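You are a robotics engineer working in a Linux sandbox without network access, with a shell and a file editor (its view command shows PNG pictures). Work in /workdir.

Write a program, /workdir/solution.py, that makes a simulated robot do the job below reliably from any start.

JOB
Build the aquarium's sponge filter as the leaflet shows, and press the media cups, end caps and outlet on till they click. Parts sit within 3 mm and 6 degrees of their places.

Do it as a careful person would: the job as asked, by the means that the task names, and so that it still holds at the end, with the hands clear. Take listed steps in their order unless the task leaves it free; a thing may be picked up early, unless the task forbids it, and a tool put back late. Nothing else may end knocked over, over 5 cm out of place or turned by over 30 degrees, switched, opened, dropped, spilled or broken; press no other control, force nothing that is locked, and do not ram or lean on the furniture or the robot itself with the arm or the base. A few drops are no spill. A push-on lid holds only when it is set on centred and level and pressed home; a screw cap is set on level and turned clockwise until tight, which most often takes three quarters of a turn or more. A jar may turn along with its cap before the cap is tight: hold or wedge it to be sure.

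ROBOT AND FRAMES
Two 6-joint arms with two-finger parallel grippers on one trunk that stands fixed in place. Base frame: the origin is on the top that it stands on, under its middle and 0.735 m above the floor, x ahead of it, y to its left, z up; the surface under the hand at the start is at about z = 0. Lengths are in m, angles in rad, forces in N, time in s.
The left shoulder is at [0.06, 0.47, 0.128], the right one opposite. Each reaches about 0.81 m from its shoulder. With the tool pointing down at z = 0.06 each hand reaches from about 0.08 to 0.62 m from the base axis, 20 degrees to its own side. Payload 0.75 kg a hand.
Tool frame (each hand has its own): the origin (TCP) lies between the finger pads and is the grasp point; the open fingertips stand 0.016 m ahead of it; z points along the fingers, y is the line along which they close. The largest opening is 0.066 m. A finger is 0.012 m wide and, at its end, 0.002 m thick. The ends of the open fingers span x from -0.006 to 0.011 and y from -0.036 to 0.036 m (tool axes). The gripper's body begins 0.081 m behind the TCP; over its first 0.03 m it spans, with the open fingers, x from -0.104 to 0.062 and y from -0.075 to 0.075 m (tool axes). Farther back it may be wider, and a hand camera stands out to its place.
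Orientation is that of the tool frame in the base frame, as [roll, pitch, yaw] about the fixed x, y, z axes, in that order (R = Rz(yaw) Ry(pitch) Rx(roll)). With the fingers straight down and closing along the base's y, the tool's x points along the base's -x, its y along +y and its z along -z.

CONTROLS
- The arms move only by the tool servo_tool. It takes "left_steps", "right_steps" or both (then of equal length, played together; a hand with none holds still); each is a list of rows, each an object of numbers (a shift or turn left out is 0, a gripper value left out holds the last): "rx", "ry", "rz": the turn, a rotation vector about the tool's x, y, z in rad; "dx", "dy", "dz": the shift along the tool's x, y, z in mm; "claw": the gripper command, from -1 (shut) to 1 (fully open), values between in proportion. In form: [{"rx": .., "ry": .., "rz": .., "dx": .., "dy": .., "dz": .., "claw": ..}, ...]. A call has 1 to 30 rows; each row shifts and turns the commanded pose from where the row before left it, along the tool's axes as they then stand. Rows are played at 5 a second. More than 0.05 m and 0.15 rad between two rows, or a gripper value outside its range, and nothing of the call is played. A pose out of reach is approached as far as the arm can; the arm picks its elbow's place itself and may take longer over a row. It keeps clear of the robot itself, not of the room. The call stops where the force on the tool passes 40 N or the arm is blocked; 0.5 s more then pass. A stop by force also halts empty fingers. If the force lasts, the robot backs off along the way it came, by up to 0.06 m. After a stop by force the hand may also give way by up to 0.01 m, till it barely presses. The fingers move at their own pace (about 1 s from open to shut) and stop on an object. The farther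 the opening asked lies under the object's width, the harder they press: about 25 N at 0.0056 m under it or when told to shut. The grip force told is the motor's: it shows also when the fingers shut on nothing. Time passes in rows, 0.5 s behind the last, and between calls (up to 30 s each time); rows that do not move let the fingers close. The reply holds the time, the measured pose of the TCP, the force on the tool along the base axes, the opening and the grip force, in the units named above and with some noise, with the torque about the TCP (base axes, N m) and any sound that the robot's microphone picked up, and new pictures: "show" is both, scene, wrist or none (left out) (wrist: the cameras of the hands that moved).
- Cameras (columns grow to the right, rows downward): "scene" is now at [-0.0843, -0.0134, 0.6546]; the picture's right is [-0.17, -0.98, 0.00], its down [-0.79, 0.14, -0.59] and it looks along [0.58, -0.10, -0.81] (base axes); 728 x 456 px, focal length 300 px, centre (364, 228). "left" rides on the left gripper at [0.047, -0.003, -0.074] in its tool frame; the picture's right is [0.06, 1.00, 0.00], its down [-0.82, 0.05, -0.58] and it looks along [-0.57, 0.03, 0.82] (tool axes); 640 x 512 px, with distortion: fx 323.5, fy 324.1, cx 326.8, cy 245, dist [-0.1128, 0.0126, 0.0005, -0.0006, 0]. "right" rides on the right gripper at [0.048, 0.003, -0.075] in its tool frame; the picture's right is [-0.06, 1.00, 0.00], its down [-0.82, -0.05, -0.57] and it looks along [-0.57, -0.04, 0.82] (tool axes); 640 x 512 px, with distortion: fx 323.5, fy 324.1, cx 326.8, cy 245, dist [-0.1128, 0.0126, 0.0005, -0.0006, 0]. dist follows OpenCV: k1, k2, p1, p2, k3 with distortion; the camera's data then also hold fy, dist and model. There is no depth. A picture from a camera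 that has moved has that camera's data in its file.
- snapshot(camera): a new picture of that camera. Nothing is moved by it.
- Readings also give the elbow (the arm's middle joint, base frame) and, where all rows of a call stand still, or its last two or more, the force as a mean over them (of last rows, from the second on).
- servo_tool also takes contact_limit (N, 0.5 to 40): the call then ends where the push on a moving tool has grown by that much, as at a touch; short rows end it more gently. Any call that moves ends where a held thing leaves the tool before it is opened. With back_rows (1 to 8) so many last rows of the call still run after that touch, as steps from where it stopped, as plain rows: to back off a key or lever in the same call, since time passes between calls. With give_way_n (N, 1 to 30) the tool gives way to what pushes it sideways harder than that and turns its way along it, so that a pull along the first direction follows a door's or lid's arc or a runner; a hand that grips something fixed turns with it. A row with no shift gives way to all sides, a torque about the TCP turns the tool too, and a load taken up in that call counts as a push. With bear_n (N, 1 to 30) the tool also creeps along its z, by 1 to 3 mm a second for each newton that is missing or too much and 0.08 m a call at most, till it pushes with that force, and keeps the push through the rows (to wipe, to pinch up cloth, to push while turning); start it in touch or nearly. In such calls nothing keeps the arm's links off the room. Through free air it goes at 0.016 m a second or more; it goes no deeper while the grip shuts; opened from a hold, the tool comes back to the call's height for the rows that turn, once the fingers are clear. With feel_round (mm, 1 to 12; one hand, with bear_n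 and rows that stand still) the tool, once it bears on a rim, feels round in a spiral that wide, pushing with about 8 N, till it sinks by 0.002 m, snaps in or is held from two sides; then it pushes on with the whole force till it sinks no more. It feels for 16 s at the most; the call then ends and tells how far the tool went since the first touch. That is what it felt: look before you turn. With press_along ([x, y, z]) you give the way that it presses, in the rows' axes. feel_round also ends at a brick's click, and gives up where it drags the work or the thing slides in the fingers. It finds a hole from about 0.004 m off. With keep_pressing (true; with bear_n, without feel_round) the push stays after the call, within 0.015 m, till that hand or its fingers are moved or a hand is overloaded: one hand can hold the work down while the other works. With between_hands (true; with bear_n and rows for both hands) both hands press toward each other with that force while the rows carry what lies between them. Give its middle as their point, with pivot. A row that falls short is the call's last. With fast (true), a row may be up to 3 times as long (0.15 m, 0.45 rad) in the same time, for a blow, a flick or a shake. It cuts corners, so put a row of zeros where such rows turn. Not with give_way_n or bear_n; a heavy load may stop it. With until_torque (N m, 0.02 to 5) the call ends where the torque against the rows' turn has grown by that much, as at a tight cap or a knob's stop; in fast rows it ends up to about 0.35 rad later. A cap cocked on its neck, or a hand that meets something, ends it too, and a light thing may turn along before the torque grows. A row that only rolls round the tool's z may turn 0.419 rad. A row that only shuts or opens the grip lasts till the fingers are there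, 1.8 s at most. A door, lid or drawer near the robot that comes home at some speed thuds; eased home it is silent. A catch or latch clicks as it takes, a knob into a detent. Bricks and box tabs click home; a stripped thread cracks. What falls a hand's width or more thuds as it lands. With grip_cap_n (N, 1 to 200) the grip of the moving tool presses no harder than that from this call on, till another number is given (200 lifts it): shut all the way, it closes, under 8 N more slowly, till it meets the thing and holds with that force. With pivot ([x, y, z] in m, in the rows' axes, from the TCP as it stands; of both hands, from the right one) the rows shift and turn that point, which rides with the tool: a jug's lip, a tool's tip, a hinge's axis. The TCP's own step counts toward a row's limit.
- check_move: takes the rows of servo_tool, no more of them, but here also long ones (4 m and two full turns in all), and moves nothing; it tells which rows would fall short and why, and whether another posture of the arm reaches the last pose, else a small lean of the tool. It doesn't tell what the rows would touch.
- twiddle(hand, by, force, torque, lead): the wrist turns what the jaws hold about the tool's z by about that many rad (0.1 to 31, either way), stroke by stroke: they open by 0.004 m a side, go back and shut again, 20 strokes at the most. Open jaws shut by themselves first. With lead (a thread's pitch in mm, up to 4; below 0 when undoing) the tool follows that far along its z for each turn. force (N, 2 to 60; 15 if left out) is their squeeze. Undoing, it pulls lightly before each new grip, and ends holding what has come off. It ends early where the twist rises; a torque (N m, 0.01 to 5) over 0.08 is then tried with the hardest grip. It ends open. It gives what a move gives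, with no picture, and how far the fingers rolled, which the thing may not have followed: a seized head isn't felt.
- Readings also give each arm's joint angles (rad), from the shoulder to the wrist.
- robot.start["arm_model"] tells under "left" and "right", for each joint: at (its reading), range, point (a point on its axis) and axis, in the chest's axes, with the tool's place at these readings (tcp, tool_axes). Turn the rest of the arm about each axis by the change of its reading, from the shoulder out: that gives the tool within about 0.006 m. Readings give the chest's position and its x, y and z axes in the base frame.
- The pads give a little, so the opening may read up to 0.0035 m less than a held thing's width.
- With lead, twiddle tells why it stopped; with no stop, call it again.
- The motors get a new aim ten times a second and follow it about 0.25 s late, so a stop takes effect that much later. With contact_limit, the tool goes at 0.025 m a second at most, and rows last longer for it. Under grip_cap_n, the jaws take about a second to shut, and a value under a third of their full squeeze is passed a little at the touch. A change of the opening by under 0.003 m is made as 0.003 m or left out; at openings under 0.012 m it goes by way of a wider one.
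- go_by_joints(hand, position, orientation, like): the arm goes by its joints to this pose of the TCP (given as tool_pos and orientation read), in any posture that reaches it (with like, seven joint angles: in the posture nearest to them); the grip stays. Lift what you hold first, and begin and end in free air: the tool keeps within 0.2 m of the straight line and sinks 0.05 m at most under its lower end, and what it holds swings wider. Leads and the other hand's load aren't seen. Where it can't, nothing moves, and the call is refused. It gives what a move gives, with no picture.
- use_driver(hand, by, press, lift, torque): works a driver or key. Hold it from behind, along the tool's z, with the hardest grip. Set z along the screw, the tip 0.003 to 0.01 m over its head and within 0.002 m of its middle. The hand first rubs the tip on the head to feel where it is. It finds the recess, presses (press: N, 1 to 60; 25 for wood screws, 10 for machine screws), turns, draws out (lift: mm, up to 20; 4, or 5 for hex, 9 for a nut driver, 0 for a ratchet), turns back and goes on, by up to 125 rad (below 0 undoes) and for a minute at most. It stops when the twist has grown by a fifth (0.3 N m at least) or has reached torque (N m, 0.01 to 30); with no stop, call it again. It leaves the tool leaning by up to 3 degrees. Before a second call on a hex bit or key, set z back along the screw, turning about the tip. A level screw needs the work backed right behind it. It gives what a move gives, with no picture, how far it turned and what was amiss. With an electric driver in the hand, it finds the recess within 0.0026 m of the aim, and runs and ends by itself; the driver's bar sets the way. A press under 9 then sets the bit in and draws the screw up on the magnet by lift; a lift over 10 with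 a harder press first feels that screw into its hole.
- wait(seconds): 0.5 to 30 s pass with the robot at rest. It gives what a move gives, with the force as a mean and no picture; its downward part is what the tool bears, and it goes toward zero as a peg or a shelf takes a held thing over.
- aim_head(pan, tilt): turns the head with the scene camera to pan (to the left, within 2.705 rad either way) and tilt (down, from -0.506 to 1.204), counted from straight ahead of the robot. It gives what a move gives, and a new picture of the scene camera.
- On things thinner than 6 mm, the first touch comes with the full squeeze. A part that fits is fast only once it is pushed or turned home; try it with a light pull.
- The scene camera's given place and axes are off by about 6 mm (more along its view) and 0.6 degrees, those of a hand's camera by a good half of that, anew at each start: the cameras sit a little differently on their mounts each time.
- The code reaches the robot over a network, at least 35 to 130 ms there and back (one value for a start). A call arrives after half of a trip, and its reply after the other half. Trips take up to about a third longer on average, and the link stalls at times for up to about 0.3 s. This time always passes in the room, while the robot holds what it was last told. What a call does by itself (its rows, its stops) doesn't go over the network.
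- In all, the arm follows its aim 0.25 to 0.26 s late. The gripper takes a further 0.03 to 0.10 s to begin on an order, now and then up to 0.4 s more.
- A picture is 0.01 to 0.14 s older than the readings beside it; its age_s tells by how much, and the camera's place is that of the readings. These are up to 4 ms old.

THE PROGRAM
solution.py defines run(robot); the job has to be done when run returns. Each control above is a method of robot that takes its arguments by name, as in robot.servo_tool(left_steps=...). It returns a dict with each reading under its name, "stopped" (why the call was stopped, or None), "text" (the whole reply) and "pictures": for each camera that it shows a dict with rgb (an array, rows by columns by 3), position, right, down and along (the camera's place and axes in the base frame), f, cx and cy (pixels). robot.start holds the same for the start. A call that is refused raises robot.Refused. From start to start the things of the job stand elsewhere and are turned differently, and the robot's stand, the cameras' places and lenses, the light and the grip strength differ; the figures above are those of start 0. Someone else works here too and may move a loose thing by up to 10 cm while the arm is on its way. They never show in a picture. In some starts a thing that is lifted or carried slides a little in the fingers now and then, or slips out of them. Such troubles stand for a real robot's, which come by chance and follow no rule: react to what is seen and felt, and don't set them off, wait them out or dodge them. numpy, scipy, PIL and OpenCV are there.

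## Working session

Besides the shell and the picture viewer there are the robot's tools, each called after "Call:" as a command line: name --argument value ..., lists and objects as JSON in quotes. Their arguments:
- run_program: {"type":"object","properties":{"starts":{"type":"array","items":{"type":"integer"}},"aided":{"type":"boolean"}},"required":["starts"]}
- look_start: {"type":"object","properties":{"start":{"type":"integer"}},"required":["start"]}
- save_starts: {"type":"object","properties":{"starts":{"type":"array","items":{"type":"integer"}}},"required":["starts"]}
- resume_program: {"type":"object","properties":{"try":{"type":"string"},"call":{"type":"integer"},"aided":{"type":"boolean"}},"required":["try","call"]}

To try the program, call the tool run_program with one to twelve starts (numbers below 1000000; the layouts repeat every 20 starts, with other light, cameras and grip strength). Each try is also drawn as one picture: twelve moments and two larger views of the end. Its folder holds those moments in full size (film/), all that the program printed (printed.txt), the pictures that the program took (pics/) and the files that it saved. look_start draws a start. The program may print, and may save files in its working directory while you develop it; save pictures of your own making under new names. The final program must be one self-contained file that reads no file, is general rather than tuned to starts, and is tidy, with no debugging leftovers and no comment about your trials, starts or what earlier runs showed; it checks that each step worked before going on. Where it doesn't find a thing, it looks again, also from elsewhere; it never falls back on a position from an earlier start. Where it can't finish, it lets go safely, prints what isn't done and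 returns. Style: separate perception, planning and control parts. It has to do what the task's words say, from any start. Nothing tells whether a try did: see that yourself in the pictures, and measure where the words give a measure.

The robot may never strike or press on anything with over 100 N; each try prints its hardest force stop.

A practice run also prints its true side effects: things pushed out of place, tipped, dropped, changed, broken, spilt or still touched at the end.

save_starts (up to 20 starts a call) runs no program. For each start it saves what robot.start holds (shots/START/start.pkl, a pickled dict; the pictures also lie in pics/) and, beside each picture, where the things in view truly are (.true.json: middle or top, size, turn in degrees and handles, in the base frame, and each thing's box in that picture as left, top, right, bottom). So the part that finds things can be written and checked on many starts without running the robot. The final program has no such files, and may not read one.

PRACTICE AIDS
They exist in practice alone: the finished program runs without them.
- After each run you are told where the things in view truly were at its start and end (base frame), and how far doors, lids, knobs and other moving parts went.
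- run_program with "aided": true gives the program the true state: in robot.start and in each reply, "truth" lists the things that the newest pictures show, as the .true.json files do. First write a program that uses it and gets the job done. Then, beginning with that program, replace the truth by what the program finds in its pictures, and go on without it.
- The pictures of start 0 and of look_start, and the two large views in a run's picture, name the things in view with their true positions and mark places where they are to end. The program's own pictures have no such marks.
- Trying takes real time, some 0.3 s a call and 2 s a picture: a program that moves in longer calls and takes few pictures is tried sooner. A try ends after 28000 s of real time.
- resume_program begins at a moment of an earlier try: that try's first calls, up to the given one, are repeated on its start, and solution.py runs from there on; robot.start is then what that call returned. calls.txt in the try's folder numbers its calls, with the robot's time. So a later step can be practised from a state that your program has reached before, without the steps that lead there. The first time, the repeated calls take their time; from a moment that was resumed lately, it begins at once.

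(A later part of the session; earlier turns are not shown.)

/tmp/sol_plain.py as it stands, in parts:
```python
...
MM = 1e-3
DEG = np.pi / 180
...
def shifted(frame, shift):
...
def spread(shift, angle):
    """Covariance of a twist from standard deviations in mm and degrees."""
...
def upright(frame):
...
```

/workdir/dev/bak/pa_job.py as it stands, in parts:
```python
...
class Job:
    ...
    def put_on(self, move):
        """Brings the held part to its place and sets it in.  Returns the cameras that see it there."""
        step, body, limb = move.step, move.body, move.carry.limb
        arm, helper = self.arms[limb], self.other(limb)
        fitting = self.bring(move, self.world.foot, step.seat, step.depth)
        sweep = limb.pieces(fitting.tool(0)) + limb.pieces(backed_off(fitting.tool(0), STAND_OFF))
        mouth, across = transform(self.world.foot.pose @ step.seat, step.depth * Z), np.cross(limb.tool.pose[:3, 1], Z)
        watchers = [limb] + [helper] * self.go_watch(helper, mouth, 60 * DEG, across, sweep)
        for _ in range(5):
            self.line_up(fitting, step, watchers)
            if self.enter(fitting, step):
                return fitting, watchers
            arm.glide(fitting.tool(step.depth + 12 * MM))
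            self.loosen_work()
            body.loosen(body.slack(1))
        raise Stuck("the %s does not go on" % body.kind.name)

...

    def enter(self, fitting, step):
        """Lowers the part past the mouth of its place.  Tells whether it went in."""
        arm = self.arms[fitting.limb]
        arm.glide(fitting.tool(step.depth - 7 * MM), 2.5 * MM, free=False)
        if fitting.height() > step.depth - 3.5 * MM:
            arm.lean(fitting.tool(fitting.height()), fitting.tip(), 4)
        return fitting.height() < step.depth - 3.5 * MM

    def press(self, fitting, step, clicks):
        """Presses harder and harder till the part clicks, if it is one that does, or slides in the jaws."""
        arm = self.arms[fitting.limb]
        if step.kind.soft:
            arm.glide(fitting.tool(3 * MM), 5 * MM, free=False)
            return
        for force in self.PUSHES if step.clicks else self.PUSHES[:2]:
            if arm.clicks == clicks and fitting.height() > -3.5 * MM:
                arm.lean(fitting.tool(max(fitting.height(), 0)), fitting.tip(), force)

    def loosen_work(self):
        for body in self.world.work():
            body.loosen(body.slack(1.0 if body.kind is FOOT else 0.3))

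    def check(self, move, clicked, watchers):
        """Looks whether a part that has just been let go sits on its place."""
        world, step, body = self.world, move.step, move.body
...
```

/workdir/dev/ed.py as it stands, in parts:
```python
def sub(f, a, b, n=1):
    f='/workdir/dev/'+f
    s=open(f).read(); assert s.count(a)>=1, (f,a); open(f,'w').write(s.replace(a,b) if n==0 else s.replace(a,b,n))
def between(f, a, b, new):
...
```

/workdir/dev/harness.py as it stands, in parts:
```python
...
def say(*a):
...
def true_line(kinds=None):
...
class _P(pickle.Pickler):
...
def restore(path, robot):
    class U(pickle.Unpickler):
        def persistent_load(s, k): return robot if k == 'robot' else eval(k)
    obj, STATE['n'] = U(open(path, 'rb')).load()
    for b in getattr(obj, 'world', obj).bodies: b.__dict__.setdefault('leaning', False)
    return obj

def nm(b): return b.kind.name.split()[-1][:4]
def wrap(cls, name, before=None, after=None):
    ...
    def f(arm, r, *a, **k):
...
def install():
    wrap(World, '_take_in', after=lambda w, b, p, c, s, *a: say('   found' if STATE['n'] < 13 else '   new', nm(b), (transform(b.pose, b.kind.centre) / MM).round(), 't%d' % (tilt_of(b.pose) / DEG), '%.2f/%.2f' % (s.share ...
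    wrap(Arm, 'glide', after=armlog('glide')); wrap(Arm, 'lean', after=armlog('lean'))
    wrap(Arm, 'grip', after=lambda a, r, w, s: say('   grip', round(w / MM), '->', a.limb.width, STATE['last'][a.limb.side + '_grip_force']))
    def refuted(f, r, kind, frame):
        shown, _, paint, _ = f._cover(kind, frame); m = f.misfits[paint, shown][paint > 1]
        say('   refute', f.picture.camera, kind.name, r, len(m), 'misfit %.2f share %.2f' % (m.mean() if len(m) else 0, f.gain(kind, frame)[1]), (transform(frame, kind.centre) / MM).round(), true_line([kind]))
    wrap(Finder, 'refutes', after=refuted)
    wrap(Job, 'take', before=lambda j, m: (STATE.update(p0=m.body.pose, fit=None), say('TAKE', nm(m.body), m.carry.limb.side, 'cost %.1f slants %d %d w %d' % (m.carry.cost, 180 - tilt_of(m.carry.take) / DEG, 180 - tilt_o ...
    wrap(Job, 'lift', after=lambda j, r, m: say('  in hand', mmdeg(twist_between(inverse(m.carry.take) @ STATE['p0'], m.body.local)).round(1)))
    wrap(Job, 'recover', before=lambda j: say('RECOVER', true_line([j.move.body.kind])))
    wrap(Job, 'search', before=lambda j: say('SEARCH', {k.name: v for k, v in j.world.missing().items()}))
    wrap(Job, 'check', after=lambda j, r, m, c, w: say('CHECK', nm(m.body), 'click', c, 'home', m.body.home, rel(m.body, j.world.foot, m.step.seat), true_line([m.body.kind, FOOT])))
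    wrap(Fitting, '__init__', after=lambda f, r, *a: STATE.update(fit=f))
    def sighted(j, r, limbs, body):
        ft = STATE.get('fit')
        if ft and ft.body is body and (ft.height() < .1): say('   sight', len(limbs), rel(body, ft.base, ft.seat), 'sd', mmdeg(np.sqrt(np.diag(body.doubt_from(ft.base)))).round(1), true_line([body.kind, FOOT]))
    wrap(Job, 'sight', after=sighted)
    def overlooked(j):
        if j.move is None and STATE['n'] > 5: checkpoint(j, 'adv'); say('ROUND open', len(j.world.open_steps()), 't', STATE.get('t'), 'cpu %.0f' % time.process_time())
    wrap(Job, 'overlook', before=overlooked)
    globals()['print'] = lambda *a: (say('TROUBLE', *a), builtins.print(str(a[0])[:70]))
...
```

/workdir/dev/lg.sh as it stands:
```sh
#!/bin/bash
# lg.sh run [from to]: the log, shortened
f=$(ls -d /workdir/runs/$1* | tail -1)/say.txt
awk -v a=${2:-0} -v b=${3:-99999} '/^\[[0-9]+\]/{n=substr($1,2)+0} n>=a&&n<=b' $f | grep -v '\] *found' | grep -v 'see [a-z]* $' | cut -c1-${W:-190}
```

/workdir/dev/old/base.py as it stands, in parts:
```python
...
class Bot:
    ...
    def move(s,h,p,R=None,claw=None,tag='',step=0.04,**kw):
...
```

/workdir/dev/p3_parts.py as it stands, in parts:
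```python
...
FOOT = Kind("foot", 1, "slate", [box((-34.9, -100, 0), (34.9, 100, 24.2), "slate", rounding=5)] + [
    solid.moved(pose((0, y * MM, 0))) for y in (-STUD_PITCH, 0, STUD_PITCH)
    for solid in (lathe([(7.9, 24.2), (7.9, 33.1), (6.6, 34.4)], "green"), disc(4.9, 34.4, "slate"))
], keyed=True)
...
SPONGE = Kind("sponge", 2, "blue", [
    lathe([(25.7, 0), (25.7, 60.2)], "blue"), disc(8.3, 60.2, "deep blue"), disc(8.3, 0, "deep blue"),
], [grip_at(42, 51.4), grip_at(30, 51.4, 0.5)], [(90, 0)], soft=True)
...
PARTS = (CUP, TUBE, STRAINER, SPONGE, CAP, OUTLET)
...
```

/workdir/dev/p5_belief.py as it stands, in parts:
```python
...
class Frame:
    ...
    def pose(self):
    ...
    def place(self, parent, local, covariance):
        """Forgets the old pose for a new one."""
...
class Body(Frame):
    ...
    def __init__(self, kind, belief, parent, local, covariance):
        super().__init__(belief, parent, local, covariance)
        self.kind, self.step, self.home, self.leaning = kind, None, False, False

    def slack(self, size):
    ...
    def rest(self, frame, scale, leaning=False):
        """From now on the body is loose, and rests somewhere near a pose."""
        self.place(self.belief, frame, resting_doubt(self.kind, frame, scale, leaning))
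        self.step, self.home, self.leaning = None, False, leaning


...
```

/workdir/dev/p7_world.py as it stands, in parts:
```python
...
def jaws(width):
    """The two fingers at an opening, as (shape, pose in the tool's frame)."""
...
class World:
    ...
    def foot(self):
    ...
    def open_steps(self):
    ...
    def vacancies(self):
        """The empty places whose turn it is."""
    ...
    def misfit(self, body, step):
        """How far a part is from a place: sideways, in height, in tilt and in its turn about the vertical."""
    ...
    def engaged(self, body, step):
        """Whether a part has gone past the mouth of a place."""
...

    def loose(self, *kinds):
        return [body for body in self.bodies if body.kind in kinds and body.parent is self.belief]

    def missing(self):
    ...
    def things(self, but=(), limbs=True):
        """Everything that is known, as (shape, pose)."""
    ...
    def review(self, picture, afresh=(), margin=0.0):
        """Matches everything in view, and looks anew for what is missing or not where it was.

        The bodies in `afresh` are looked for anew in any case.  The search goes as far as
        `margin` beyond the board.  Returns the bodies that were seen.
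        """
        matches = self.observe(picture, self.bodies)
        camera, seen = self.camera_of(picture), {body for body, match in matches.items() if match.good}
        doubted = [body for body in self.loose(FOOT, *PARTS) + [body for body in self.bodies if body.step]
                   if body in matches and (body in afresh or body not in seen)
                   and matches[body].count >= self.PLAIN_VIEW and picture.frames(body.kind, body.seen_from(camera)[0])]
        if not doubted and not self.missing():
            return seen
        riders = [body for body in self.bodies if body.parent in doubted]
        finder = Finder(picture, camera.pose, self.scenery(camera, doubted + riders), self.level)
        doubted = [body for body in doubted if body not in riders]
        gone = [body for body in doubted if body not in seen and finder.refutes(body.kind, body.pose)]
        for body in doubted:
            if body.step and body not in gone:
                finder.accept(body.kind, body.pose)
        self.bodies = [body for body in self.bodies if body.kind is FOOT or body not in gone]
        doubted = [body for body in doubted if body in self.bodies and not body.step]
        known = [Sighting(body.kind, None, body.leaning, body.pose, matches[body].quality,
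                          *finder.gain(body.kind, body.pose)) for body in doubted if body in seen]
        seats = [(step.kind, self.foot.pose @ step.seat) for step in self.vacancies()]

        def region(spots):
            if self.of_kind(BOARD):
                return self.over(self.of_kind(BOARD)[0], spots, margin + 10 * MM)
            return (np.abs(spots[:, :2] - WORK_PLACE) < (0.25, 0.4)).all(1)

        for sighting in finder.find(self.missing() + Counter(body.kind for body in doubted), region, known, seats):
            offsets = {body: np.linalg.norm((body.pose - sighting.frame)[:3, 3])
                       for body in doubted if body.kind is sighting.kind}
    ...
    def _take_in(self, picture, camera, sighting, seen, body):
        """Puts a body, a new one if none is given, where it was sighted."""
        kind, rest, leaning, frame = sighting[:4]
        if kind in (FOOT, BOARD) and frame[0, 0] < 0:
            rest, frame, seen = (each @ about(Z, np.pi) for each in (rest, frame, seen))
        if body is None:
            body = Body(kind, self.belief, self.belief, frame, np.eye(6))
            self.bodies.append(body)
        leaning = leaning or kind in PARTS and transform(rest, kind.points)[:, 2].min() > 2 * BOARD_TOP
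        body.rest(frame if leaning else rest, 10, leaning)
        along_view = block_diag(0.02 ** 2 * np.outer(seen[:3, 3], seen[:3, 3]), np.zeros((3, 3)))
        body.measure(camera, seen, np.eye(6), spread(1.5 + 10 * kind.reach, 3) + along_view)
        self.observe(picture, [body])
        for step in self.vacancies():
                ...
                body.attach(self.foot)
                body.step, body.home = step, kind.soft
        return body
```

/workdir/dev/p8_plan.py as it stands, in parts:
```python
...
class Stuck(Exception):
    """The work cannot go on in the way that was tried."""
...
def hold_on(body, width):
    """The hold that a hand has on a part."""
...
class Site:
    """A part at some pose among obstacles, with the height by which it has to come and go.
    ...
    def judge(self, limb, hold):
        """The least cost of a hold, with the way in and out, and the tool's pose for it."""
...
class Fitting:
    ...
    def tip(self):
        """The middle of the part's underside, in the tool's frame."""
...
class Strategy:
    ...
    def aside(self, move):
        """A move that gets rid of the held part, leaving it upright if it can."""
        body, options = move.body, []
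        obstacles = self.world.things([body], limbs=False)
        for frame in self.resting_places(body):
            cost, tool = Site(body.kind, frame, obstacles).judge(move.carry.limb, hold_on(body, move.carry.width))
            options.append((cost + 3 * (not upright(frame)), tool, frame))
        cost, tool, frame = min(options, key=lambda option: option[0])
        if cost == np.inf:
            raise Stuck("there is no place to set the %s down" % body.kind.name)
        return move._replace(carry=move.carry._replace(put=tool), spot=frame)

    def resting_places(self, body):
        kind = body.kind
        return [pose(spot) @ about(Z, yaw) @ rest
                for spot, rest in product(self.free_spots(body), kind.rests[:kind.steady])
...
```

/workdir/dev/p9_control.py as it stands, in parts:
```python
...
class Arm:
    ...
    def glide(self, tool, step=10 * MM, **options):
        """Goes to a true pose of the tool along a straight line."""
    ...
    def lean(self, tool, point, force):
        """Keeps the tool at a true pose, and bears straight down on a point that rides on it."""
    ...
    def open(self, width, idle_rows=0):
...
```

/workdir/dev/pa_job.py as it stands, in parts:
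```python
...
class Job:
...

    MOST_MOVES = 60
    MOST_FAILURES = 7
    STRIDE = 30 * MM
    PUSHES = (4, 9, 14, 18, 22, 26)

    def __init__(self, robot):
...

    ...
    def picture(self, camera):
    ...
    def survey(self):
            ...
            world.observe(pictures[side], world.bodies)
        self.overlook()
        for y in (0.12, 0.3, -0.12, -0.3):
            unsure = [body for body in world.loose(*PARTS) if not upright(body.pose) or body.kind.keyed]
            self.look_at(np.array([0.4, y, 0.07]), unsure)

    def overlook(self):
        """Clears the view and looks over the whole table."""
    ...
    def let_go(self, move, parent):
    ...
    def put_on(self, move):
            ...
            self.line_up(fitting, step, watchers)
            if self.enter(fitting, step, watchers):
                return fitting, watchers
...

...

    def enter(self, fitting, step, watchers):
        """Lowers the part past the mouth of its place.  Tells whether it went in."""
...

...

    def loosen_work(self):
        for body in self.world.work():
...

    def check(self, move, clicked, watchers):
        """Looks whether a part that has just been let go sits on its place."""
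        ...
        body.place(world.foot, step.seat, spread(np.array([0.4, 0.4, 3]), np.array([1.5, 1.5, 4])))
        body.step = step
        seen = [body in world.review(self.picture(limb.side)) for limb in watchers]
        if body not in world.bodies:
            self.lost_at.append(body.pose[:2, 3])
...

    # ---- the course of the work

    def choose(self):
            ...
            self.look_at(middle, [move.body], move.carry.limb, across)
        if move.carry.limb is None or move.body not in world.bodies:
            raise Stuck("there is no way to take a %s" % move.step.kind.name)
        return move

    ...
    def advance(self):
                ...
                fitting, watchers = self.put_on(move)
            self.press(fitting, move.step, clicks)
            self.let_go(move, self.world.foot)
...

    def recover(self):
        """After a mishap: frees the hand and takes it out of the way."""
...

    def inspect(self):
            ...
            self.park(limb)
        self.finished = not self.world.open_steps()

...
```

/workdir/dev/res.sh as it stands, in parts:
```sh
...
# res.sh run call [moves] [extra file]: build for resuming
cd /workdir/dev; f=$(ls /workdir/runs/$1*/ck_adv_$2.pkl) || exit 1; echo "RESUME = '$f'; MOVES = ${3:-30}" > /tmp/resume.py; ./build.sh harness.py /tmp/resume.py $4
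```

```bash
cd /workdir/dev; cat > /tmp/e.py <<'E'
import sys; sys.path.insert(0,'/workdir/dev')
from ed import *
J='pa_job.py'; W='p7_world.py'
sub(J,'if self.enter(fitting, step, watchers):','if self.enter(fitting, step):')
between(J,'    def enter(self','    def loosen_work','''    def enter(self, fitting, step):
        """Lowers the part past the mouth of its place.  Tells whether it went in, or will once it is eased."""
        arm = self.arms[fitting.limb]
        arm.glide(fitting.tool(step.depth - 7 * MM), 2.5 * MM, free=False)
        if fitting.height() > step.depth - 3.5 * MM:
            arm.lean(fitting.tool(fitting.height()), fitting.tip(), 4)
        return step.kind.soft or fitting.height() < step.depth - 3.5 * MM

    def slide_on(self, fitting, width):
        """Takes a soft part down its shaft.  If its bore is still squashed, the jaws ease so that it slides down."""
        arm = self.arms[fitting.limb]
        if fitting.limb.width > width - 4 * MM:
            arm.glide(fitting.tool(3 * MM), 5 * MM, free=False)
        else:
            arm.open(width - 2.5 * MM, idle_rows=6)

    def press(self, fitting, step, clicks):
        """Presses harder and harder till the part clicks, if it is one that does, or slides in the jaws."""
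        arm = self.arms[fitting.limb]
        for force in self.PUSHES if step.clicks else self.PUSHES[:2]:
            if arm.clicks == clicks and fitting.height() > -3.5 * MM:
                arm.lean(fitting.tool(max(fitting.height(), 0)), fitting.tip(), force)

''')
between(J,'    def check(self','    # ---- the course','''    def check(self, move, watchers):
        """Looks whether a part that has just been let go sits on its place."""
        world, step, body = self.world, move.step, move.body
        self.loosen_work()
        body.place(world.foot, step.seat, spread(np.array([0.4, 0.4, 3]), np.array([1.5, 1.5, 4])))
        body.step = step
        seen = [body in world.review(self.picture(limb.side)) for limb in watchers]
        if body not in world.bodies:
            self.lost_at.append(body.pose[:2, 3])
            raise Stuck("the %s has not stayed on" % body.kind.name)
        self.presses[step] += 1
        low = any(seen) and world.sits(body, 2.5 * MM)
        body.home = (body.clicked if step.clicks else low) and world.misfit(body, step)[3] < 3.5 * DEG
        if not body.home and self.presses[step] >= self.MOST_PRESSES and (low or body.clicked):
            self.leave_be(body)
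        if not body.home and not world.engaged(body, step):
            body.rest(body.pose, 1, leaning=True)

    def leave_be(self, body):
        print("the %s is on its place, but it is not sure that it is home" % body.kind.name)
        body.home, self.presses[body.step] = True, self.MOST_PRESSES

    def audit(self):
        """Opens again the step of a part that has been lifted or knocked askew."""
        for body in self.world.bodies:
            if body.home and self.presses[body.step] < self.MOST_PRESSES and not self.world.sits(body, 4.5 * MM):
                print("the %s has been pushed out of its seat" % body.kind.name)
                body.home = body.clicked = False

''')
sub(J,'''    MOST_FAILURES = 7
''','''    MOST_FAILURES = 7
    MOST_PRESSES = 3
''')
sub(J,'''        if move.carry.limb is None or move.body not in world.bodies:
            raise''','''        if move.carry.limb is None and move.body.step:
            self.leave_be(move.body)
        if move.carry.limb is None or move.body not in world.bodies:
            raise''')
between(J,'            self.press(fitting, move.step, clicks)','    def recover','''            if move.step.kind.soft:
                self.slide_on(fitting, move.carry.width)
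            else:
                self.press(fitting, move.step, clicks)
            self.let_go(move, self.world.foot)
            move.body.clicked |= self.arms[limb].clicks > clicks
            self.move = None
            self.check(move, watchers)
        self.move = None

''')
sub(J,'''        self.finished = not self.world.open_steps()''','''        self.audit()
        self.finished = not self.world.open_steps()''')
sub(J,'''        self.overlook()
        if self.world.open_steps():''','''        self.overlook()
        self.audit()
        if self.world.open_steps():''')
sub('p5_belief.py','''        self.kind, self.step, self.home, self.leaning = kind, None, False, False
''','''        self.kind, self.step = kind, None
        self.home = self.clicked = self.leaning = False
''')
sub('p5_belief.py','''        self.step, self.home, self.leaning = None, False, leaning
''','''        self.step, self.home, self.clicked, self.leaning = None, False, False, leaning
''')
sub(W,'''    def loose(self, *kinds):''','''    def sits(self, body, within):
        """Whether a fitted part stands straight, and no higher than this above its place."""
        _, height, tilt, _ = self.misfit(body, body.step)
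        return height < within and tilt < 5 * DEG

    def loose(self, *kinds):''')
sub(W,'''        doubted = [body for body in self.loose(FOOT, *PARTS) + [body for body in self.bodies if body.step]
''','''        # A missing part may be what hides a fitted one, so these are doubted only when nothing is missing.
        fitted = [body for body in self.bodies if body.step and not self.missing()]
        doubted = [body for body in self.loose(FOOT, *PARTS) + fitted
''')
sub(W,'''        seats = [(step.kind, self.foot.pose @ step.seat) for step in self.vacancies()]
''','''        seats = [(step.kind, self.foot.pose @ step.seat @ pose(height * Z)) for step in self.vacancies()
                 for height in np.arange(0, step.depth + 3 * MM, 10 * MM)]
''')
sub(W,'''                body.step, body.home = step, kind.soft
''','''                body.step = step
                body.home = kind.soft and self.sits(body, 3.5 * MM)
''')
sub('p8_plan.py','''        """A move that gets rid of the held part, leaving it upright if it can."""
        body, options = move.body, []
        obstacles = self.world.things([body], limbs=False)
        for frame in self.resting_places(body):
            cost, tool = Site(body.kind, frame, obstacles).judge(move.carry.limb, hold_on(body, move.carry.width))
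            options.append((cost + 3 * (not upright(frame)), tool, frame))
        cost, tool, frame = min(options, key=lambda option: option[0])
        if cost == np.inf:
            raise Stuck("there is no place to set the %s down" % body.kind.name)
        return move._replace(carry=move.carry._replace(put=tool), spot=frame)
''','''        """A move that gets rid of the held part, leaving it upright if it can.

        If the fingers reach below the part, it has to be let go a little above the board.
        """
        body, hold = move.body, hold_on(move.body, move.carry.width)
        obstacles = self.world.things([body], limbs=False)
        for height in np.array([0, 8, 16, 30]) * MM:
            frames = [shifted(frame, height * Z) for frame in self.resting_places(body)]
            options = [(*Site(body.kind, frame, obstacles).judge(move.carry.limb, hold), frame) for frame in frames]
            cost, tool, frame = min(options, key=lambda option: option[0] + 3 * (not upright(option[2])))
            if cost < np.inf:
                return move._replace(carry=move.carry._replace(put=tool), spot=frame)
        raise Stuck("there is no place to set the %s down" % body.kind.name)
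''')
H='harness.py'
sub(H,"after=lambda j, r, m, c, w: say('CHECK', nm(m.body), 'click', c,","after=lambda j, r, m, w: say('CHECK', nm(m.body), 'click', m.body.clicked,")
sub(H,"b.__dict__.setdefault('leaning', False)","b.__dict__.setdefault('leaning', False); b.__dict__.setdefault('clicked', False)")
sub(H,"'cpu %.0f' % time.process_time())","'cpu %.0f' % time.process_time(), 'worst h,t', np.max([(0, 0)] + [np.array(j.world.misfit(b, b.step)[1:3]) / (MM, DEG) for b in j.world.bodies if b.home], 0).round(1))")
sub(H,"    wrap(Job, 'search',","    wrap(Job, 'slide_on', before=lambda j, f, w: say('   slide', round(f.limb.width / MM, 1)), after=lambda j, r, f, w: say('   slid', round(f.limb.width / MM, 1), STATE['last'][f.limb.side + '_grip_force'], true_line([SPONGE])))\n    wrap(Job, 'search',")
E
python3 /tmp/e.py; ./build.sh harness.py; python3 smoke.py 2>&1 | tail -1
```

```text
2218 ../solution.py
smoke ok
```

Call:
run_program --starts '[72,73,74,75,76,77,78,79,80,84,87,89]' --aided true

```text
start 72: the program ran to its end; ended at 973 s after 379 calls; force stops 0; side effects: none; picture: runs/023_start72/film.png
truly, at the start (base frame, m): strainer middle [0.448, 0.221, 0.052], turned -174.0 degrees; filter sponge middle [0.436, 0.313, 0.039], turned 38.0 degrees; strainer middle [0.508, 0.024, 0.052], turned -172.0 degrees; filter sponge middle [0.385, -0.327, 0.039], turned -102.0 degrees; lift tube middle [0.469, 0.105, 0.089], turned -90.0 degrees; media cup middle [0.316, 0.232, 0.032], turned 13.0 degrees; end cap middle [0.285, 0.384, 0.018], turned -73.0 degrees; media cup middle [0.293, -0.178, 0.032], turned 76.0 degrees; end cap middle [0.498, -0.231, 0.018], turned -139.0 degrees; outlet middle [0.453, -0.007, 0.021], turned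 -122.0 degrees; weighted filter foot middle [0.339, 0.035, 0.026], turned -90.0 degrees; work board middle [0.362, 0.035, 0.012], turned -90.0 degrees; leaflet middle [0.642, -0.028, 0.133], turned -91.0 degrees
truly, at the end (base frame, m): filter sponge middle [0.339, 0.101, 0.113], turned 19.0 degrees; filter sponge middle [0.339, -0.027, 0.113], turned 128.0 degrees; lift tube middle [0.339, 0.037, 0.113], turned -99.0 degrees; media cup middle [0.339, -0.027, 0.056], turned -132.0 degrees; end cap middle [0.339, 0.101, 0.152], turned 173.0 degrees; media cup middle [0.339, 0.101, 0.056], turned -44.0 degrees; end cap middle [0.339, -0.027, 0.152], turned -121.0 degrees; outlet middle [0.332, 0.037, 0.199], turned -91.0 degrees; weighted filter foot middle [0.339, 0.037, 0.026], turned -90.0 degrees; work board middle [0.362, 0.035, 0.012], turned -90.0 degrees

start 73: the program ran to its end; ended at 982 s after 429 calls; force stops 0; side effects: none; picture: runs/023_start73/film.png
truly, at the start (base frame, m): strainer middle [0.504, 0.097, 0.052], turned -173.0 degrees; filter sponge middle [0.47, 0.216, 0.039], turned 33.0 degrees; strainer middle [0.489, -0.219, 0.02], turned -147.0 degrees; filter sponge middle [0.454, -0.344, 0.039], turned -19.0 degrees; lift tube middle [0.469, 0.055, 0.089], turned -90.0 degrees; media cup middle [0.28, 0.16, 0.032], turned -90.0 degrees; end cap middle [0.334, 0.345, 0.018], turned -140.0 degrees; media cup middle [0.469, -0.092, 0.032], turned 154.0 degrees; end cap middle [0.353, -0.322, 0.018], turned -146.0 degrees; outlet middle [0.507, -0.157, 0.021], turned -90.0 degrees; weighted filter foot middle [0.34, -0.015, 0.026], turned -90.0 degrees; work board middle [0.362, -0.015, 0.012], turned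 -90.0 degrees; leaflet middle [0.656, -0.014, 0.133], turned -89.0 degrees
truly, at the end (base frame, m): filter sponge middle [0.338, 0.05, 0.113], turned 8.0 degrees; filter sponge middle [0.34, -0.078, 0.113], turned 13.0 degrees; lift tube middle [0.339, -0.014, 0.113], turned -58.0 degrees; media cup middle [0.34, -0.078, 0.056], turned -84.0 degrees; end cap middle [0.338, 0.05, 0.152], turned 18.0 degrees; media cup middle [0.338, 0.05, 0.056], turned 171.0 degrees; end cap middle [0.34, -0.079, 0.152], turned 86.0 degrees; outlet middle [0.333, -0.014, 0.199], turned -87.0 degrees; weighted filter foot middle [0.339, -0.014, 0.026], turned -89.0 degrees; work board middle [0.362, -0.015, 0.012], turned -90.0 degrees
the strainer does not go on

start 74: the program ran to its end; ended at 913 s after 375 calls; force stops 0; side effects: none; picture: runs/023_start74/film.png
truly, at the start (base frame, m): strainer middle [0.432, 0.098, 0.052], turned 82.0 degrees; filter sponge middle [0.422, 0.334, 0.039], turned 98.0 degrees; strainer middle [0.272, -0.041, 0.052], turned -27.0 degrees; filter sponge middle [0.387, -0.338, 0.039], turned -26.0 degrees; lift tube middle [0.469, 0.055, 0.089], turned -90.0 degrees; media cup middle [0.324, 0.181, 0.032], turned -164.0 degrees; end cap middle [0.312, 0.355, 0.018], turned -157.0 degrees; media cup middle [0.452, -0.234, 0.032], turned 177.0 degrees; end cap middle [0.282, -0.312, 0.018], turned -170.0 degrees; outlet middle [0.372, -0.224, 0.022], turned 71.0 degrees; weighted filter foot middle [0.34, -0.015, 0.026], turned -90.0 degrees; work board middle [0.362, -0.015, 0.012], turned -90.0 degrees; leaflet middle [0.666, -0.028, 0.133], turned -91.0 degrees
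truly, at the end (base frame, m): filter sponge middle [0.336, 0.051, 0.113], turned -119.0 degrees; filter sponge middle [0.337, -0.078, 0.113], turned -128.0 degrees; lift tube middle [0.337, -0.014, 0.113], turned -60.0 degrees; media cup middle [0.337, -0.078, 0.056], turned -19.0 degrees; end cap middle [0.336, 0.05, 0.152], turned 25.0 degrees; media cup middle [0.337, 0.05, 0.056], turned -155.0 degrees; end cap middle [0.337, -0.078, 0.152], turned -115.0 degrees; outlet middle [0.331, -0.015, 0.199], turned -88.0 degrees; weighted filter foot middle [0.337, -0.014, 0.026], turned -90.0 degrees; work board middle [0.362, -0.015, 0.012], turned -90.0 degrees

start 75: the program ran to its end; ended at 822 s after 353 calls; force stops 0; side effects: none; picture: runs/023_start75/film.png
truly, at the start (base frame, m): strainer middle [0.444, 0.2, 0.052], turned -11.0 degrees; filter sponge middle [0.368, 0.387, 0.039], turned -128.0 degrees; strainer middle [0.272, 0.034, 0.052], turned -68.0 degrees; filter sponge middle [0.339, -0.301, 0.039], turned 102.0 degrees; lift tube middle [0.469, 0.105, 0.089], turned -90.0 degrees; media cup middle [0.325, 0.207, 0.032], turned 70.0 degrees; end cap middle [0.295, 0.34, 0.018], turned 135.0 degrees; media cup middle [0.502, -0.019, 0.032], turned -31.0 degrees; end cap middle [0.35, -0.231, 0.018], turned -28.0 degrees; outlet middle [0.435, -0.097, 0.021], turned -47.0 degrees; weighted filter foot middle [0.34, 0.035, 0.026], turned -90.0 degrees; work board middle [0.362, 0.035, 0.012], turned -90.0 degrees; leaflet middle [0.662, 0.008, 0.133], turned -88.0 degrees
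truly, at the end (base frame, m): filter sponge middle [0.337, 0.101, 0.113], turned 43.0 degrees; filter sponge middle [0.337, -0.029, 0.113], turned -73.0 degrees; lift tube middle [0.337, 0.036, 0.113], turned -108.0 degrees; media cup middle [0.337, -0.028, 0.056], turned 51.0 degrees; end cap middle [0.337, 0.101, 0.152], turned -178.0 degrees; media cup middle [0.337, 0.1, 0.056], turned -4.0 degrees; end cap middle [0.337, -0.028, 0.152], turned -178.0 degrees; outlet middle [0.331, 0.036, 0.199], turned -88.0 degrees; weighted filter foot middle [0.337, 0.036, 0.026], turned -90.0 degrees; work board middle [0.362, 0.035, 0.012], turned -90.0 degrees

start 76: the program ran to its end; ended at 969 s after 376 calls; force stops 0; side effects: none; picture: runs/023_start76/film.png
truly, at the start (base frame, m): strainer middle [0.339, -0.172, 0.052], turned -142.0 degrees; filter sponge middle [0.393, 0.323, 0.039], turned -40.0 degrees; strainer middle [0.408, -0.026, 0.052], turned 96.0 degrees; filter sponge middle [0.439, -0.312, 0.039], turned 25.0 degrees; lift tube middle [0.469, 0.055, 0.089], turned -90.0 degrees; media cup middle [0.315, 0.162, 0.032], turned -147.0 degrees; end cap middle [0.299, 0.279, 0.018], turned -104.0 degrees; media cup middle [0.465, -0.09, 0.032], turned -98.0 degrees; end cap middle [0.365, -0.348, 0.018], turned 91.0 degrees; outlet middle [0.503, -0.2, 0.021], turned 11.0 degrees; weighted filter foot middle [0.34, -0.015, 0.026], turned -90.0 degrees; work board middle [0.362, -0.015, 0.012], turned -90.0 degrees; leaflet middle [0.653, 0.055, 0.133], turned -91.0 degrees
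truly, at the end (base frame, m): filter sponge middle [0.338, 0.05, 0.113], turned 99.0 degrees; filter sponge middle [0.337, -0.08, 0.113], turned 59.0 degrees; lift tube middle [0.338, -0.015, 0.113], turned -113.0 degrees; media cup middle [0.337, -0.079, 0.056], turned -160.0 degrees; end cap middle [0.338, 0.049, 0.152], turned 57.0 degrees; media cup middle [0.338, 0.049, 0.056], turned -79.0 degrees; end cap middle [0.337, -0.079, 0.152], turned 36.0 degrees; outlet middle [0.331, -0.015, 0.199], turned -89.0 degrees; weighted filter foot middle [0.337, -0.015, 0.026], turned -91.0 degrees; work board middle [0.362, -0.015, 0.012], turned -90.0 degrees

start 77: the program ran to its end; ended at 998 s after 379 calls; force stops 0; side effects: none; picture: runs/023_start77/film.png
truly, at the start (base frame, m): strainer middle [0.491, 0.096, 0.052], turned -67.0 degrees; filter sponge middle [0.398, 0.419, 0.039], turned -96.0 degrees; strainer middle [0.299, -0.11, 0.052], turned -149.0 degrees; filter sponge middle [0.426, -0.264, 0.039], turned 157.0 degrees; lift tube middle [0.469, 0.155, 0.089], turned -90.0 degrees; media cup middle [0.282, 0.3, 0.032], turned 32.0 degrees; end cap middle [0.496, 0.358, 0.018], turned -130.0 degrees; media cup middle [0.446, -0.012, 0.032], turned -41.0 degrees; end cap middle [0.309, -0.219, 0.018], turned -147.0 degrees; outlet middle [0.472, -0.114, 0.021], turned 32.0 degrees; weighted filter foot middle [0.339, 0.085, 0.026], turned -90.0 degrees; work board middle [0.362, 0.085, 0.012], turned -90.0 degrees; leaflet middle [0.655, 0.044, 0.133], turned -87.0 degrees
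truly, at the end (base frame, m): filter sponge middle [0.338, 0.147, 0.113], turned 47.0 degrees; filter sponge middle [0.338, 0.019, 0.113], turned -167.0 degrees; lift tube middle [0.338, 0.083, 0.113], turned -101.0 degrees; media cup middle [0.338, 0.147, 0.056], turned -17.0 degrees; end cap middle [0.338, 0.148, 0.152], turned 108.0 degrees; media cup middle [0.338, 0.019, 0.056], turned -24.0 degrees; end cap middle [0.338, 0.019, 0.152], turned 135.0 degrees; outlet middle [0.331, 0.083, 0.199], turned -88.0 degrees; weighted filter foot middle [0.338, 0.083, 0.026], turned -90.0 degrees; work board middle [0.362, 0.085, 0.012], turned -90.0 degrees

start 78: the program ran to its end; ended at 1335 s after 523 calls; force stops 4, the hardest at 46 N; side effects: none; picture: runs/023_start78/film.png
truly, at the start (base frame, m): strainer middle [0.389, 0.063, 0.052], turned 85.0 degrees; filter sponge middle [0.501, 0.188, 0.039], turned 117.0 degrees; strainer middle [0.411, -0.012, 0.052], turned 60.0 degrees; filter sponge middle [0.295, -0.358, 0.039], turned -76.0 degrees; lift tube middle [0.469, 0.005, 0.089], turned -90.0 degrees; media cup middle [0.279, 0.11, 0.032], turned -90.0 degrees; end cap middle [0.329, 0.264, 0.018], turned 160.0 degrees; media cup middle [0.3, -0.223, 0.032], turned -120.0 degrees; end cap middle [0.392, -0.397, 0.018], turned 77.0 degrees; outlet middle [0.419, -0.109, 0.021], turned -57.0 degrees; weighted filter foot middle [0.339, -0.065, 0.026], turned -90.0 degrees; work board middle [0.362, -0.065, 0.012], turned -90.0 degrees; leaflet middle [0.658, -0.09, 0.133], turned -90.0 degrees
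truly, at the end (base frame, m): filter sponge middle [0.213, 0.263, 0.113], turned 93.0 degrees; filter sponge middle [0.266, 0.146, 0.113], turned -133.0 degrees; lift tube middle [0.239, 0.204, 0.113], turned 38.0 degrees; media cup middle [0.212, 0.263, 0.056], turned -46.0 degrees; end cap middle [0.213, 0.263, 0.152], turned 140.0 degrees; media cup middle [0.266, 0.146, 0.056], turned -60.0 degrees; end cap middle [0.266, 0.146, 0.152], turned 15.0 degrees; outlet middle [0.234, 0.201, 0.199], turned -62.0 degrees; weighted filter foot middle [0.239, 0.205, 0.026], turned -65.0 degrees; work board middle [0.362, -0.065, 0.012], turned -90.0 degrees
the right arm stopped in row 6 (right hand): the held thing left the t
the media cup has been pushed out of its seat
the foot is not where it was
the right arm stopped in row 12 (right hand): the force on the tool pa
the right arm stopped in row 13 (right hand): the force on the tool pa
the right arm stopped in row 7 (right hand): the force on the tool pas
the media cup is not where it was
the media cup is on its place, but it is not sure that it is home
the sponge is not where it was
the right arm stopped in row 2 (right hand): the force on the tool pas

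start 79: the program ran to its end; ended at 924 s after 369 calls; force stops 0; side effects: none; picture: runs/023_start79/film.png
truly, at the start (base frame, m): strainer middle [0.489, -0.061, 0.052], turned -48.0 degrees; filter sponge middle [0.306, 0.175, 0.039], turned 81.0 degrees; strainer middle [0.469, -0.12, 0.052], turned 151.0 degrees; filter sponge middle [0.425, -0.296, 0.039], turned 123.0 degrees; lift tube middle [0.469, 0.005, 0.089], turned -90.0 degrees; media cup middle [0.485, 0.15, 0.032], turned -80.0 degrees; end cap middle [0.366, 0.259, 0.018], turned -172.0 degrees; media cup middle [0.292, -0.287, 0.032], turned 80.0 degrees; end cap middle [0.319, -0.416, 0.018], turned -79.0 degrees; outlet middle [0.421, -0.101, 0.021], turned 96.0 degrees; weighted filter foot middle [0.34, -0.065, 0.026], turned -90.0 degrees; work board middle [0.362, -0.065, 0.012], turned -90.0 degrees; leaflet middle [0.656, -0.077, 0.133], turned -93.0 degrees
truly, at the end (base frame, m): filter sponge middle [0.34, 0.003, 0.113], turned -91.0 degrees; filter sponge middle [0.339, -0.125, 0.113], turned 160.0 degrees; lift tube middle [0.34, -0.061, 0.113], turned -88.0 degrees; media cup middle [0.34, 0.003, 0.056], turned -91.0 degrees; end cap middle [0.34, 0.004, 0.152], turned -5.0 degrees; media cup middle [0.339, -0.125, 0.056], turned 103.0 degrees; end cap middle [0.339, -0.124, 0.152], turned -11.0 degrees; outlet middle [0.333, -0.061, 0.199], turned -89.0 degrees; weighted filter foot middle [0.339, -0.061, 0.026], turned -90.0 degrees; work board middle [0.362, -0.065, 0.012], turned -90.0 degrees

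start 80: the program ran to its end; ended at 1052 s after 424 calls; force stops 0; side effects: none; picture: runs/023_start80/film.png
truly, at the start (base frame, m): strainer middle [0.288, 0.119, 0.052], turned -114.0 degrees; filter sponge middle [0.346, 0.266, 0.039], turned -109.0 degrees; strainer middle [0.416, -0.15, 0.052], turned 152.0 degrees; filter sponge middle [0.386, -0.336, 0.039], turned 97.0 degrees; lift tube middle [0.469, 0.055, 0.089], turned -90.0 degrees; media cup middle [0.486, 0.121, 0.032], turned 167.0 degrees; end cap middle [0.44, 0.271, 0.018], turned 98.0 degrees; media cup middle [0.301, -0.163, 0.032], turned -56.0 degrees; end cap middle [0.293, -0.323, 0.018], turned -134.0 degrees; outlet middle [0.476, -0.123, 0.021], turned 94.0 degrees; weighted filter foot middle [0.34, -0.015, 0.026], turned -90.0 degrees; work board middle [0.362, -0.015, 0.012], turned -90.0 degrees; leaflet middle [0.643, -0.093, 0.133], turned -89.0 degrees
truly, at the end (base frame, m): filter sponge middle [0.335, 0.056, 0.113], turned 12.0 degrees; filter sponge middle [0.334, -0.072, 0.113], turned -49.0 degrees; lift tube middle [0.334, -0.008, 0.113], turned -90.0 degrees; media cup middle [0.334, -0.072, 0.056], turned 151.0 degrees; end cap middle [0.335, 0.056, 0.152], turned 145.0 degrees; media cup middle [0.335, 0.056, 0.056], turned -47.0 degrees; end cap middle [0.334, -0.072, 0.152], turned 159.0 degrees; outlet middle [0.328, -0.008, 0.199], turned -90.0 degrees; weighted filter foot middle [0.335, -0.008, 0.026], turned -91.0 degrees; work board middle [0.362, -0.015, 0.012], turned -90.0 degrees
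the media cup has been pushed out of its seat
the media cup is on its place, but it is not sure that it is home

start 84: the program ran to its end; ended at 1188 s after 444 calls; force stops 0; side effects: none; picture: runs/023_start84/film.png
truly, at the start (base frame, m): strainer middle [0.341, 0.175, 0.052], turned 12.0 degrees; filter sponge middle [0.445, 0.255, 0.039], turned -70.0 degrees; strainer middle [0.288, -0.217, 0.052], turned -66.0 degrees; filter sponge middle [0.447, -0.363, 0.039], turned 39.0 degrees; lift tube middle [0.469, 0.055, 0.089], turned -90.0 degrees; media cup middle [0.487, 0.116, 0.032], turned 84.0 degrees; end cap middle [0.288, 0.325, 0.018], turned -165.0 degrees; media cup middle [0.49, -0.123, 0.032], turned 73.0 degrees; end cap middle [0.516, -0.195, 0.018], turned 166.0 degrees; outlet middle [0.415, -0.078, 0.021], turned 72.0 degrees; weighted filter foot middle [0.34, -0.015, 0.026], turned -90.0 degrees; work board middle [0.362, -0.015, 0.012], turned -90.0 degrees; leaflet middle [0.664, -0.026, 0.133], turned -90.0 degrees
truly, at the end (base frame, m): filter sponge middle [0.338, 0.049, 0.113], turned -91.0 degrees; filter sponge middle [0.34, -0.079, 0.113], turned 69.0 degrees; lift tube middle [0.338, -0.015, 0.113], turned -72.0 degrees; media cup middle [0.339, -0.079, 0.056], turned 62.0 degrees; end cap middle [0.338, 0.049, 0.152], turned -106.0 degrees; media cup middle [0.338, 0.049, 0.056], turned 94.0 degrees; end cap middle [0.339, -0.079, 0.152], turned 175.0 degrees; outlet middle [0.332, -0.015, 0.199], turned -88.0 degrees; weighted filter foot middle [0.339, -0.015, 0.026], turned -89.0 degrees; work board middle [0.362, -0.015, 0.012], turned -90.0 degrees
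the media cup has been pushed out of its seat
the media cup is not where it was
the media cup is not where it was
the media cup is not where it was
the media cup is not where it was
the media cup is on its place, but it is not sure that it is home

start 87: the program ran to its end; ended at 958 s after 388 calls; force stops 0; side effects: none; picture: runs/023_start87/film.png
truly, at the start (base frame, m): strainer middle [0.473, -0.139, 0.052], turned 60.0 degrees; filter sponge middle [0.368, 0.27, 0.039], turned -109.0 degrees; strainer middle [0.35, -0.167, 0.052], turned -178.0 degrees; filter sponge middle [0.389, -0.359, 0.039], turned -15.0 degrees; lift tube middle [0.469, 0.055, 0.089], turned -90.0 degrees; media cup middle [0.33, 0.168, 0.032], turned -133.0 degrees; end cap middle [0.448, 0.28, 0.018], turned -19.0 degrees; media cup middle [0.279, -0.19, 0.032], turned -90.0 degrees; end cap middle [0.478, -0.28, 0.018], turned -137.0 degrees; outlet middle [0.454, -0.085, 0.021], turned -80.0 degrees; weighted filter foot middle [0.339, -0.015, 0.026], turned -90.0 degrees; work board middle [0.362, -0.015, 0.012], turned -90.0 degrees; leaflet middle [0.665, 0.011, 0.133], turned -90.0 degrees
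truly, at the end (base frame, m): filter sponge middle [0.339, 0.048, 0.113], turned 29.0 degrees; filter sponge middle [0.34, -0.08, 0.113], turned -178.0 degrees; lift tube middle [0.34, -0.016, 0.113], turned -70.0 degrees; media cup middle [0.339, 0.048, 0.056], turned -148.0 degrees; end cap middle [0.339, 0.048, 0.152], turned -177.0 degrees; media cup middle [0.339, -0.08, 0.056], turned -106.0 degrees; end cap middle [0.34, -0.08, 0.152], turned 69.0 degrees; outlet middle [0.333, -0.016, 0.199], turned -88.0 degrees; weighted filter foot middle [0.339, -0.016, 0.026], turned -90.0 degrees; work board middle [0.362, -0.015, 0.012], turned -90.0 degrees

start 89: the program ran to its end; ended at 960 s after 387 calls; force stops 0; side effects: none; picture: runs/023_start89/film.png
truly, at the start (base frame, m): strainer middle [0.512, 0.086, 0.052], turned -20.0 degrees; filter sponge middle [0.478, 0.248, 0.039], turned -173.0 degrees; strainer middle [0.311, 0.064, 0.02], turned 135.0 degrees; filter sponge middle [0.41, -0.365, 0.039], turned -54.0 degrees; lift tube middle [0.469, 0.005, 0.089], turned -90.0 degrees; media cup middle [0.298, 0.101, 0.032], turned 80.0 degrees; end cap middle [0.335, 0.192, 0.018], turned 93.0 degrees; media cup middle [0.473, -0.235, 0.032], turned -67.0 degrees; end cap middle [0.317, -0.301, 0.018], turned -91.0 degrees; outlet middle [0.425, -0.122, 0.021], turned 98.0 degrees; weighted filter foot middle [0.34, -0.065, 0.026], turned -90.0 degrees; work board middle [0.362, -0.065, 0.012], turned -90.0 degrees; leaflet middle [0.661, -0.078, 0.133], turned -89.0 degrees
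truly, at the end (base frame, m): filter sponge middle [0.336, 0.001, 0.113], turned 172.0 degrees; filter sponge middle [0.336, -0.129, 0.113], turned 132.0 degrees; lift tube middle [0.336, -0.065, 0.113], turned -113.0 degrees; media cup middle [0.336, 0.0, 0.056], turned 70.0 degrees; end cap middle [0.336, 0.0, 0.152], turned -108.0 degrees; media cup middle [0.337, -0.128, 0.056], turned -35.0 degrees; end cap middle [0.337, -0.129, 0.152], turned 156.0 degrees; outlet middle [0.33, -0.065, 0.199], turned -88.0 degrees; weighted filter foot middle [0.336, -0.064, 0.026], turned -90.0 degrees; work board middle [0.362, -0.065, 0.012], turned -90.0 degrees
```

```bash
cd /workdir/runs; for d in 023_*; do echo $d $(grep -c 'click True' $d/say.txt) $(grep -h ' slide ' $d/say.txt | awk '{print $3}') '|' $(grep -h ' slid ' $d/say.txt | awk '{print $3"/"$4}') '|' $(grep -h ROUND $d/say.txt | sed 's/.*worst h,t//' | tail -n 4) $(grep -c thud $d/say.txt); done
```

```text
023_start72 5 50.8 41.8 | 51.5/5.7 49.3/0.1 | [1.5 0.8] [1.5 1. ] [1.3 0.8] [0.8 1.3] 0
023_start73 5 42.8 44.7 | 48.7/0.1 49.1/0.1 | [1.1 0.4] [1. 1.1] [1.5 3.2] [1.4 1.7] 0
023_start74 5 43.8 41.4 | 49.1/0.7 48.5/0.0 | [1.3 0.6] [1.2 0.7] [1.2 2.4] [1. 1.3] 0
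023_start75 5 44.7 42.0 | 48.9/0.0 48.9/0.0 | [1.5 0.6] [1.6 1.3] [1.6 0.8] [1.7 0.9] 0
023_start76 5 42.3 41.1 | 48.9/1.0 48.9/0.1 | [1.4 0.5] [1. 0.9] [1.3 1.7] [1.1 1.2] 0
023_start77 5 41.8 39.5 | 49.0/0.8 49.3/1.6 | [1.6 0.6] [1.8 0.7] [1.2 0.7] [1.1 2.5] 0
023_start78 5 50.6 45.8 | 51.5/5.7 49.3/0.1 | [1.4 0.5] [1.4 2.7] [1.5 1.6] [1.5 1.3] 0
023_start79 5 40.6 41.3 | 49.2/1.0 49.2/0.1 | [2. 0.6] [2.2 0.6] [2. 2.6] [1.8 1.2] 0
023_start80 5 39.9 41.4 | 49.2/0.6 49.2/0.0 | [1.8 0.6] [1.7 0.6] [1.5 3.4] [1.4 3.5] 0
023_start84 5 43.7 44.0 | 49.0/0.7 49.0/0.0 | [1.4 0.7] [1.2 2. ] [1.3 1.1] [1.6 2.4] 0
023_start87 5 42.5 49.2 | 48.8/0.1 51.1/5.2 | [1.8 0.7] [1.6 1.8] [1.6 2.7] [1.6 1.8] 0
023_start89 5 44.5 47.6 | 49.1/0.0 50.3/3.7 | [1.4 0.5] [1.6 0.9] [1.3 2.9] [1.5 2.5] 0
```

```bash
cd /workdir/dev; grep -n "TROUBLE\|ROUND" ../runs/023_start78/say.txt | cut -c1-140 | head -14; W=230 ./lg.sh 023_start78 34 100 | head -70
```

```text
22:[12] ROUND open 10 t 42.5 cpu 21 worst h,t [0 0]
35:[32] ROUND open 10 t 119.7 cpu 60 worst h,t [0 0]
45:[45] TROUBLE the right arm stopped in row 6 (right hand): the held thing left the tool; the commanded pose is now the measured one
47:[47] ROUND open 10 t 171.0 cpu 79 worst h,t [0 0]
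77:[85] ROUND open 9 t 274.9 cpu 119 worst h,t [0.5 0.9]
104:[117] ROUND open 8 t 348.9 cpu 139 worst h,t [0.4 5.7]
106:[121] TROUBLE the media cup has been pushed out of its seat
121:[139] ROUND open 9 t 416.2 cpu 156 worst h,t [0.  1.7]
134:[156] TROUBLE the foot is not where it was
139:[161] TROUBLE the right arm stopped in row 12 (right hand): the force on the tool passed its limit at 40 N (the readings are from after 
144:[165] TROUBLE the right arm stopped in row 13 (right hand): the force on the tool passed its limit at 40 N (the readings are from after 
150:[170] TROUBLE the right arm stopped in row 7 (right hand): the force on the tool passed its limit at 40 N (the readings are from after t
160:[182] ROUND open 9 t 521.8 cpu 176 worst h,t [1.6 1.9]
171:[188] TROUBLE the media cup is not where it was
[37]   see right foot:0.78/213/5.3 !cup:0.89/118/7.9 !bloc:0.99/207/6.8 stra:0.82/107/5.9
[37]    refute right media cup False 2597 misfit 0.18 share 0.71 [281. 112.  32.] cup [280, 110, 32] t0; cup [300, -223, 32] t0
[37]    new cup [280. 113.  36.] t1 0.71/0.90 leaning cup [280, 110, 32] t0; cup [300, -223, 32] t0
[37] TAKE cup right cost 0.2 slants 29 29 w 50  [280. 113.  36.] t1 cup [280, 110, 32] t0; cup [300, -223, 32] t0
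[44]    grip 50 -> 0.048 32.8
[45]    << servo_tool stopped in row 6 (right hand): the held thing left the tool; the commanded pose is now the measured one []
[45] TROUBLE the right arm stopped in row 6 (right hand): the held thing left the tool; the commanded pose is now the measured one
[45] RECOVER cup [284, 106, 32] t0; cup [300, -223, 32] t0
[47] ROUND open 10 t 171.0 cpu 79 worst h,t [0 0]
[49]    new cup [284. 109.  32.] t0 0.59/0.98  cup [284, 106, 32] t0; cup [300, -223, 32] t0
[56] TAKE cup left cost 0.2 slants 19 20 w 50  [285. 108.  32.] t0 cup [284, 106, 32] t0; cup [300, -223, 32] t0
[63]    grip 50 -> 0.048 32.7
[65]   see left cup:0.94/116/0.9
[65]   in hand [ 1.9 -0.1 -0.9  0.   0.5 -0.3]
[69]   see left foot:0.80/158/5.0 cup:0.86/110/0.5
[70]   see right cup:0.87/146/4.3
[70]    sight 2 [-1.5 -1.8 36.   0.7 -0.6  0. ] sd [0.4 0.3 0.3 0.2 0.2 0.9] cup [339, -3, 90] t0; cup [300, -223, 32] t0; foot [340, -65, 26] t0
[71]      glide  [-0.1 -1.6 21.2 -0.   0.3  0. ] F [4.5, -8.8, 0.9] w 0.048 32.8
[72]      glide  [ 0.2 -0.2 21.3 -0.1  0.1  0. ] F [-1.3, 4.2, -4.1] w 0.048 32.9
[73]   see left foot:0.84/147/4.1 cup:0.87/102/1.3
[74]   see right cup:0.80/147/2.3
[74]    sight 2 [ 0.6 -0.1 21.5 -0.3  0.1  0. ] sd [0.3 0.3 0.3 0.2 0.2 0.8] cup [341, -1, 76] t1; cup [300, -223, 32] t0; foot [340, -65, 26] t0
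[75]      glide  [-0.  -0.9 16.4 -0.   0.2  0. ] F [-0.7, 1.0, 2.6] w 0.048 33.2
[76]      glide  [ 0.8 -2.   9.4 -0.2  0.7  0. ] F [0.9, -2.3, 10.6] w 0.048 33.0
[77]      lean 4 [-0.8  0.5  4.1  0.2 -0.1  0. ] F [1.2, -2.4, 2.8] w 0.048 32.8
[78]      lean 4 [-0.8  0.4  3.2  0.2 -0.   0. ] F [1.2, -3.3, 7.1] w 0.048 33.1
[79]      lean 9 [-0.8  0.4  2.6 -0.1 -0.   0. ] F [0.0, 0.0, 11.1] w 0.048 33.2
[80]    << servo_tool None ['heard: snap']
[80]      lean 14 [-1.7  1.7  1.4  0.2 -0.3  0. ] F [-2.4, 4.9, 15.8] w 0.048 33.2
[81]      lean 0 [-1.7  1.4  1.4  0.2 -0.2  0. ] F [3.8, -6.8, 0.8] w 0.048 33.1
[84]   see left foot:0.76/217/4.4
[85]   see right spon:0.97/40/4.3
[85] CHECK cup click True home True [ 0.   0.4  0.5 -0.8 -0.5  0. ] cup [339, 0, 56] t0; cup [300, -223, 32] t0; foot [339, -64, 26] t0
[85] ROUND open 9 t 274.9 cpu 119 worst h,t [0.5 0.9]
[90] TAKE cup right cost 0.2 slants 20 20 w 50  [ 302. -222.   32.] t0 cup [339, 0, 56] t0; cup [300, -223, 32] t0
[94]   see right foot:0.68/348/5.1
[96]    grip 50 -> 0.0483 32.7
[98]   see right cup:0.93/108/1.8
[98]   in hand [ 0.3 -0.4 -2.6 -0.2  0.3  1.7]
```

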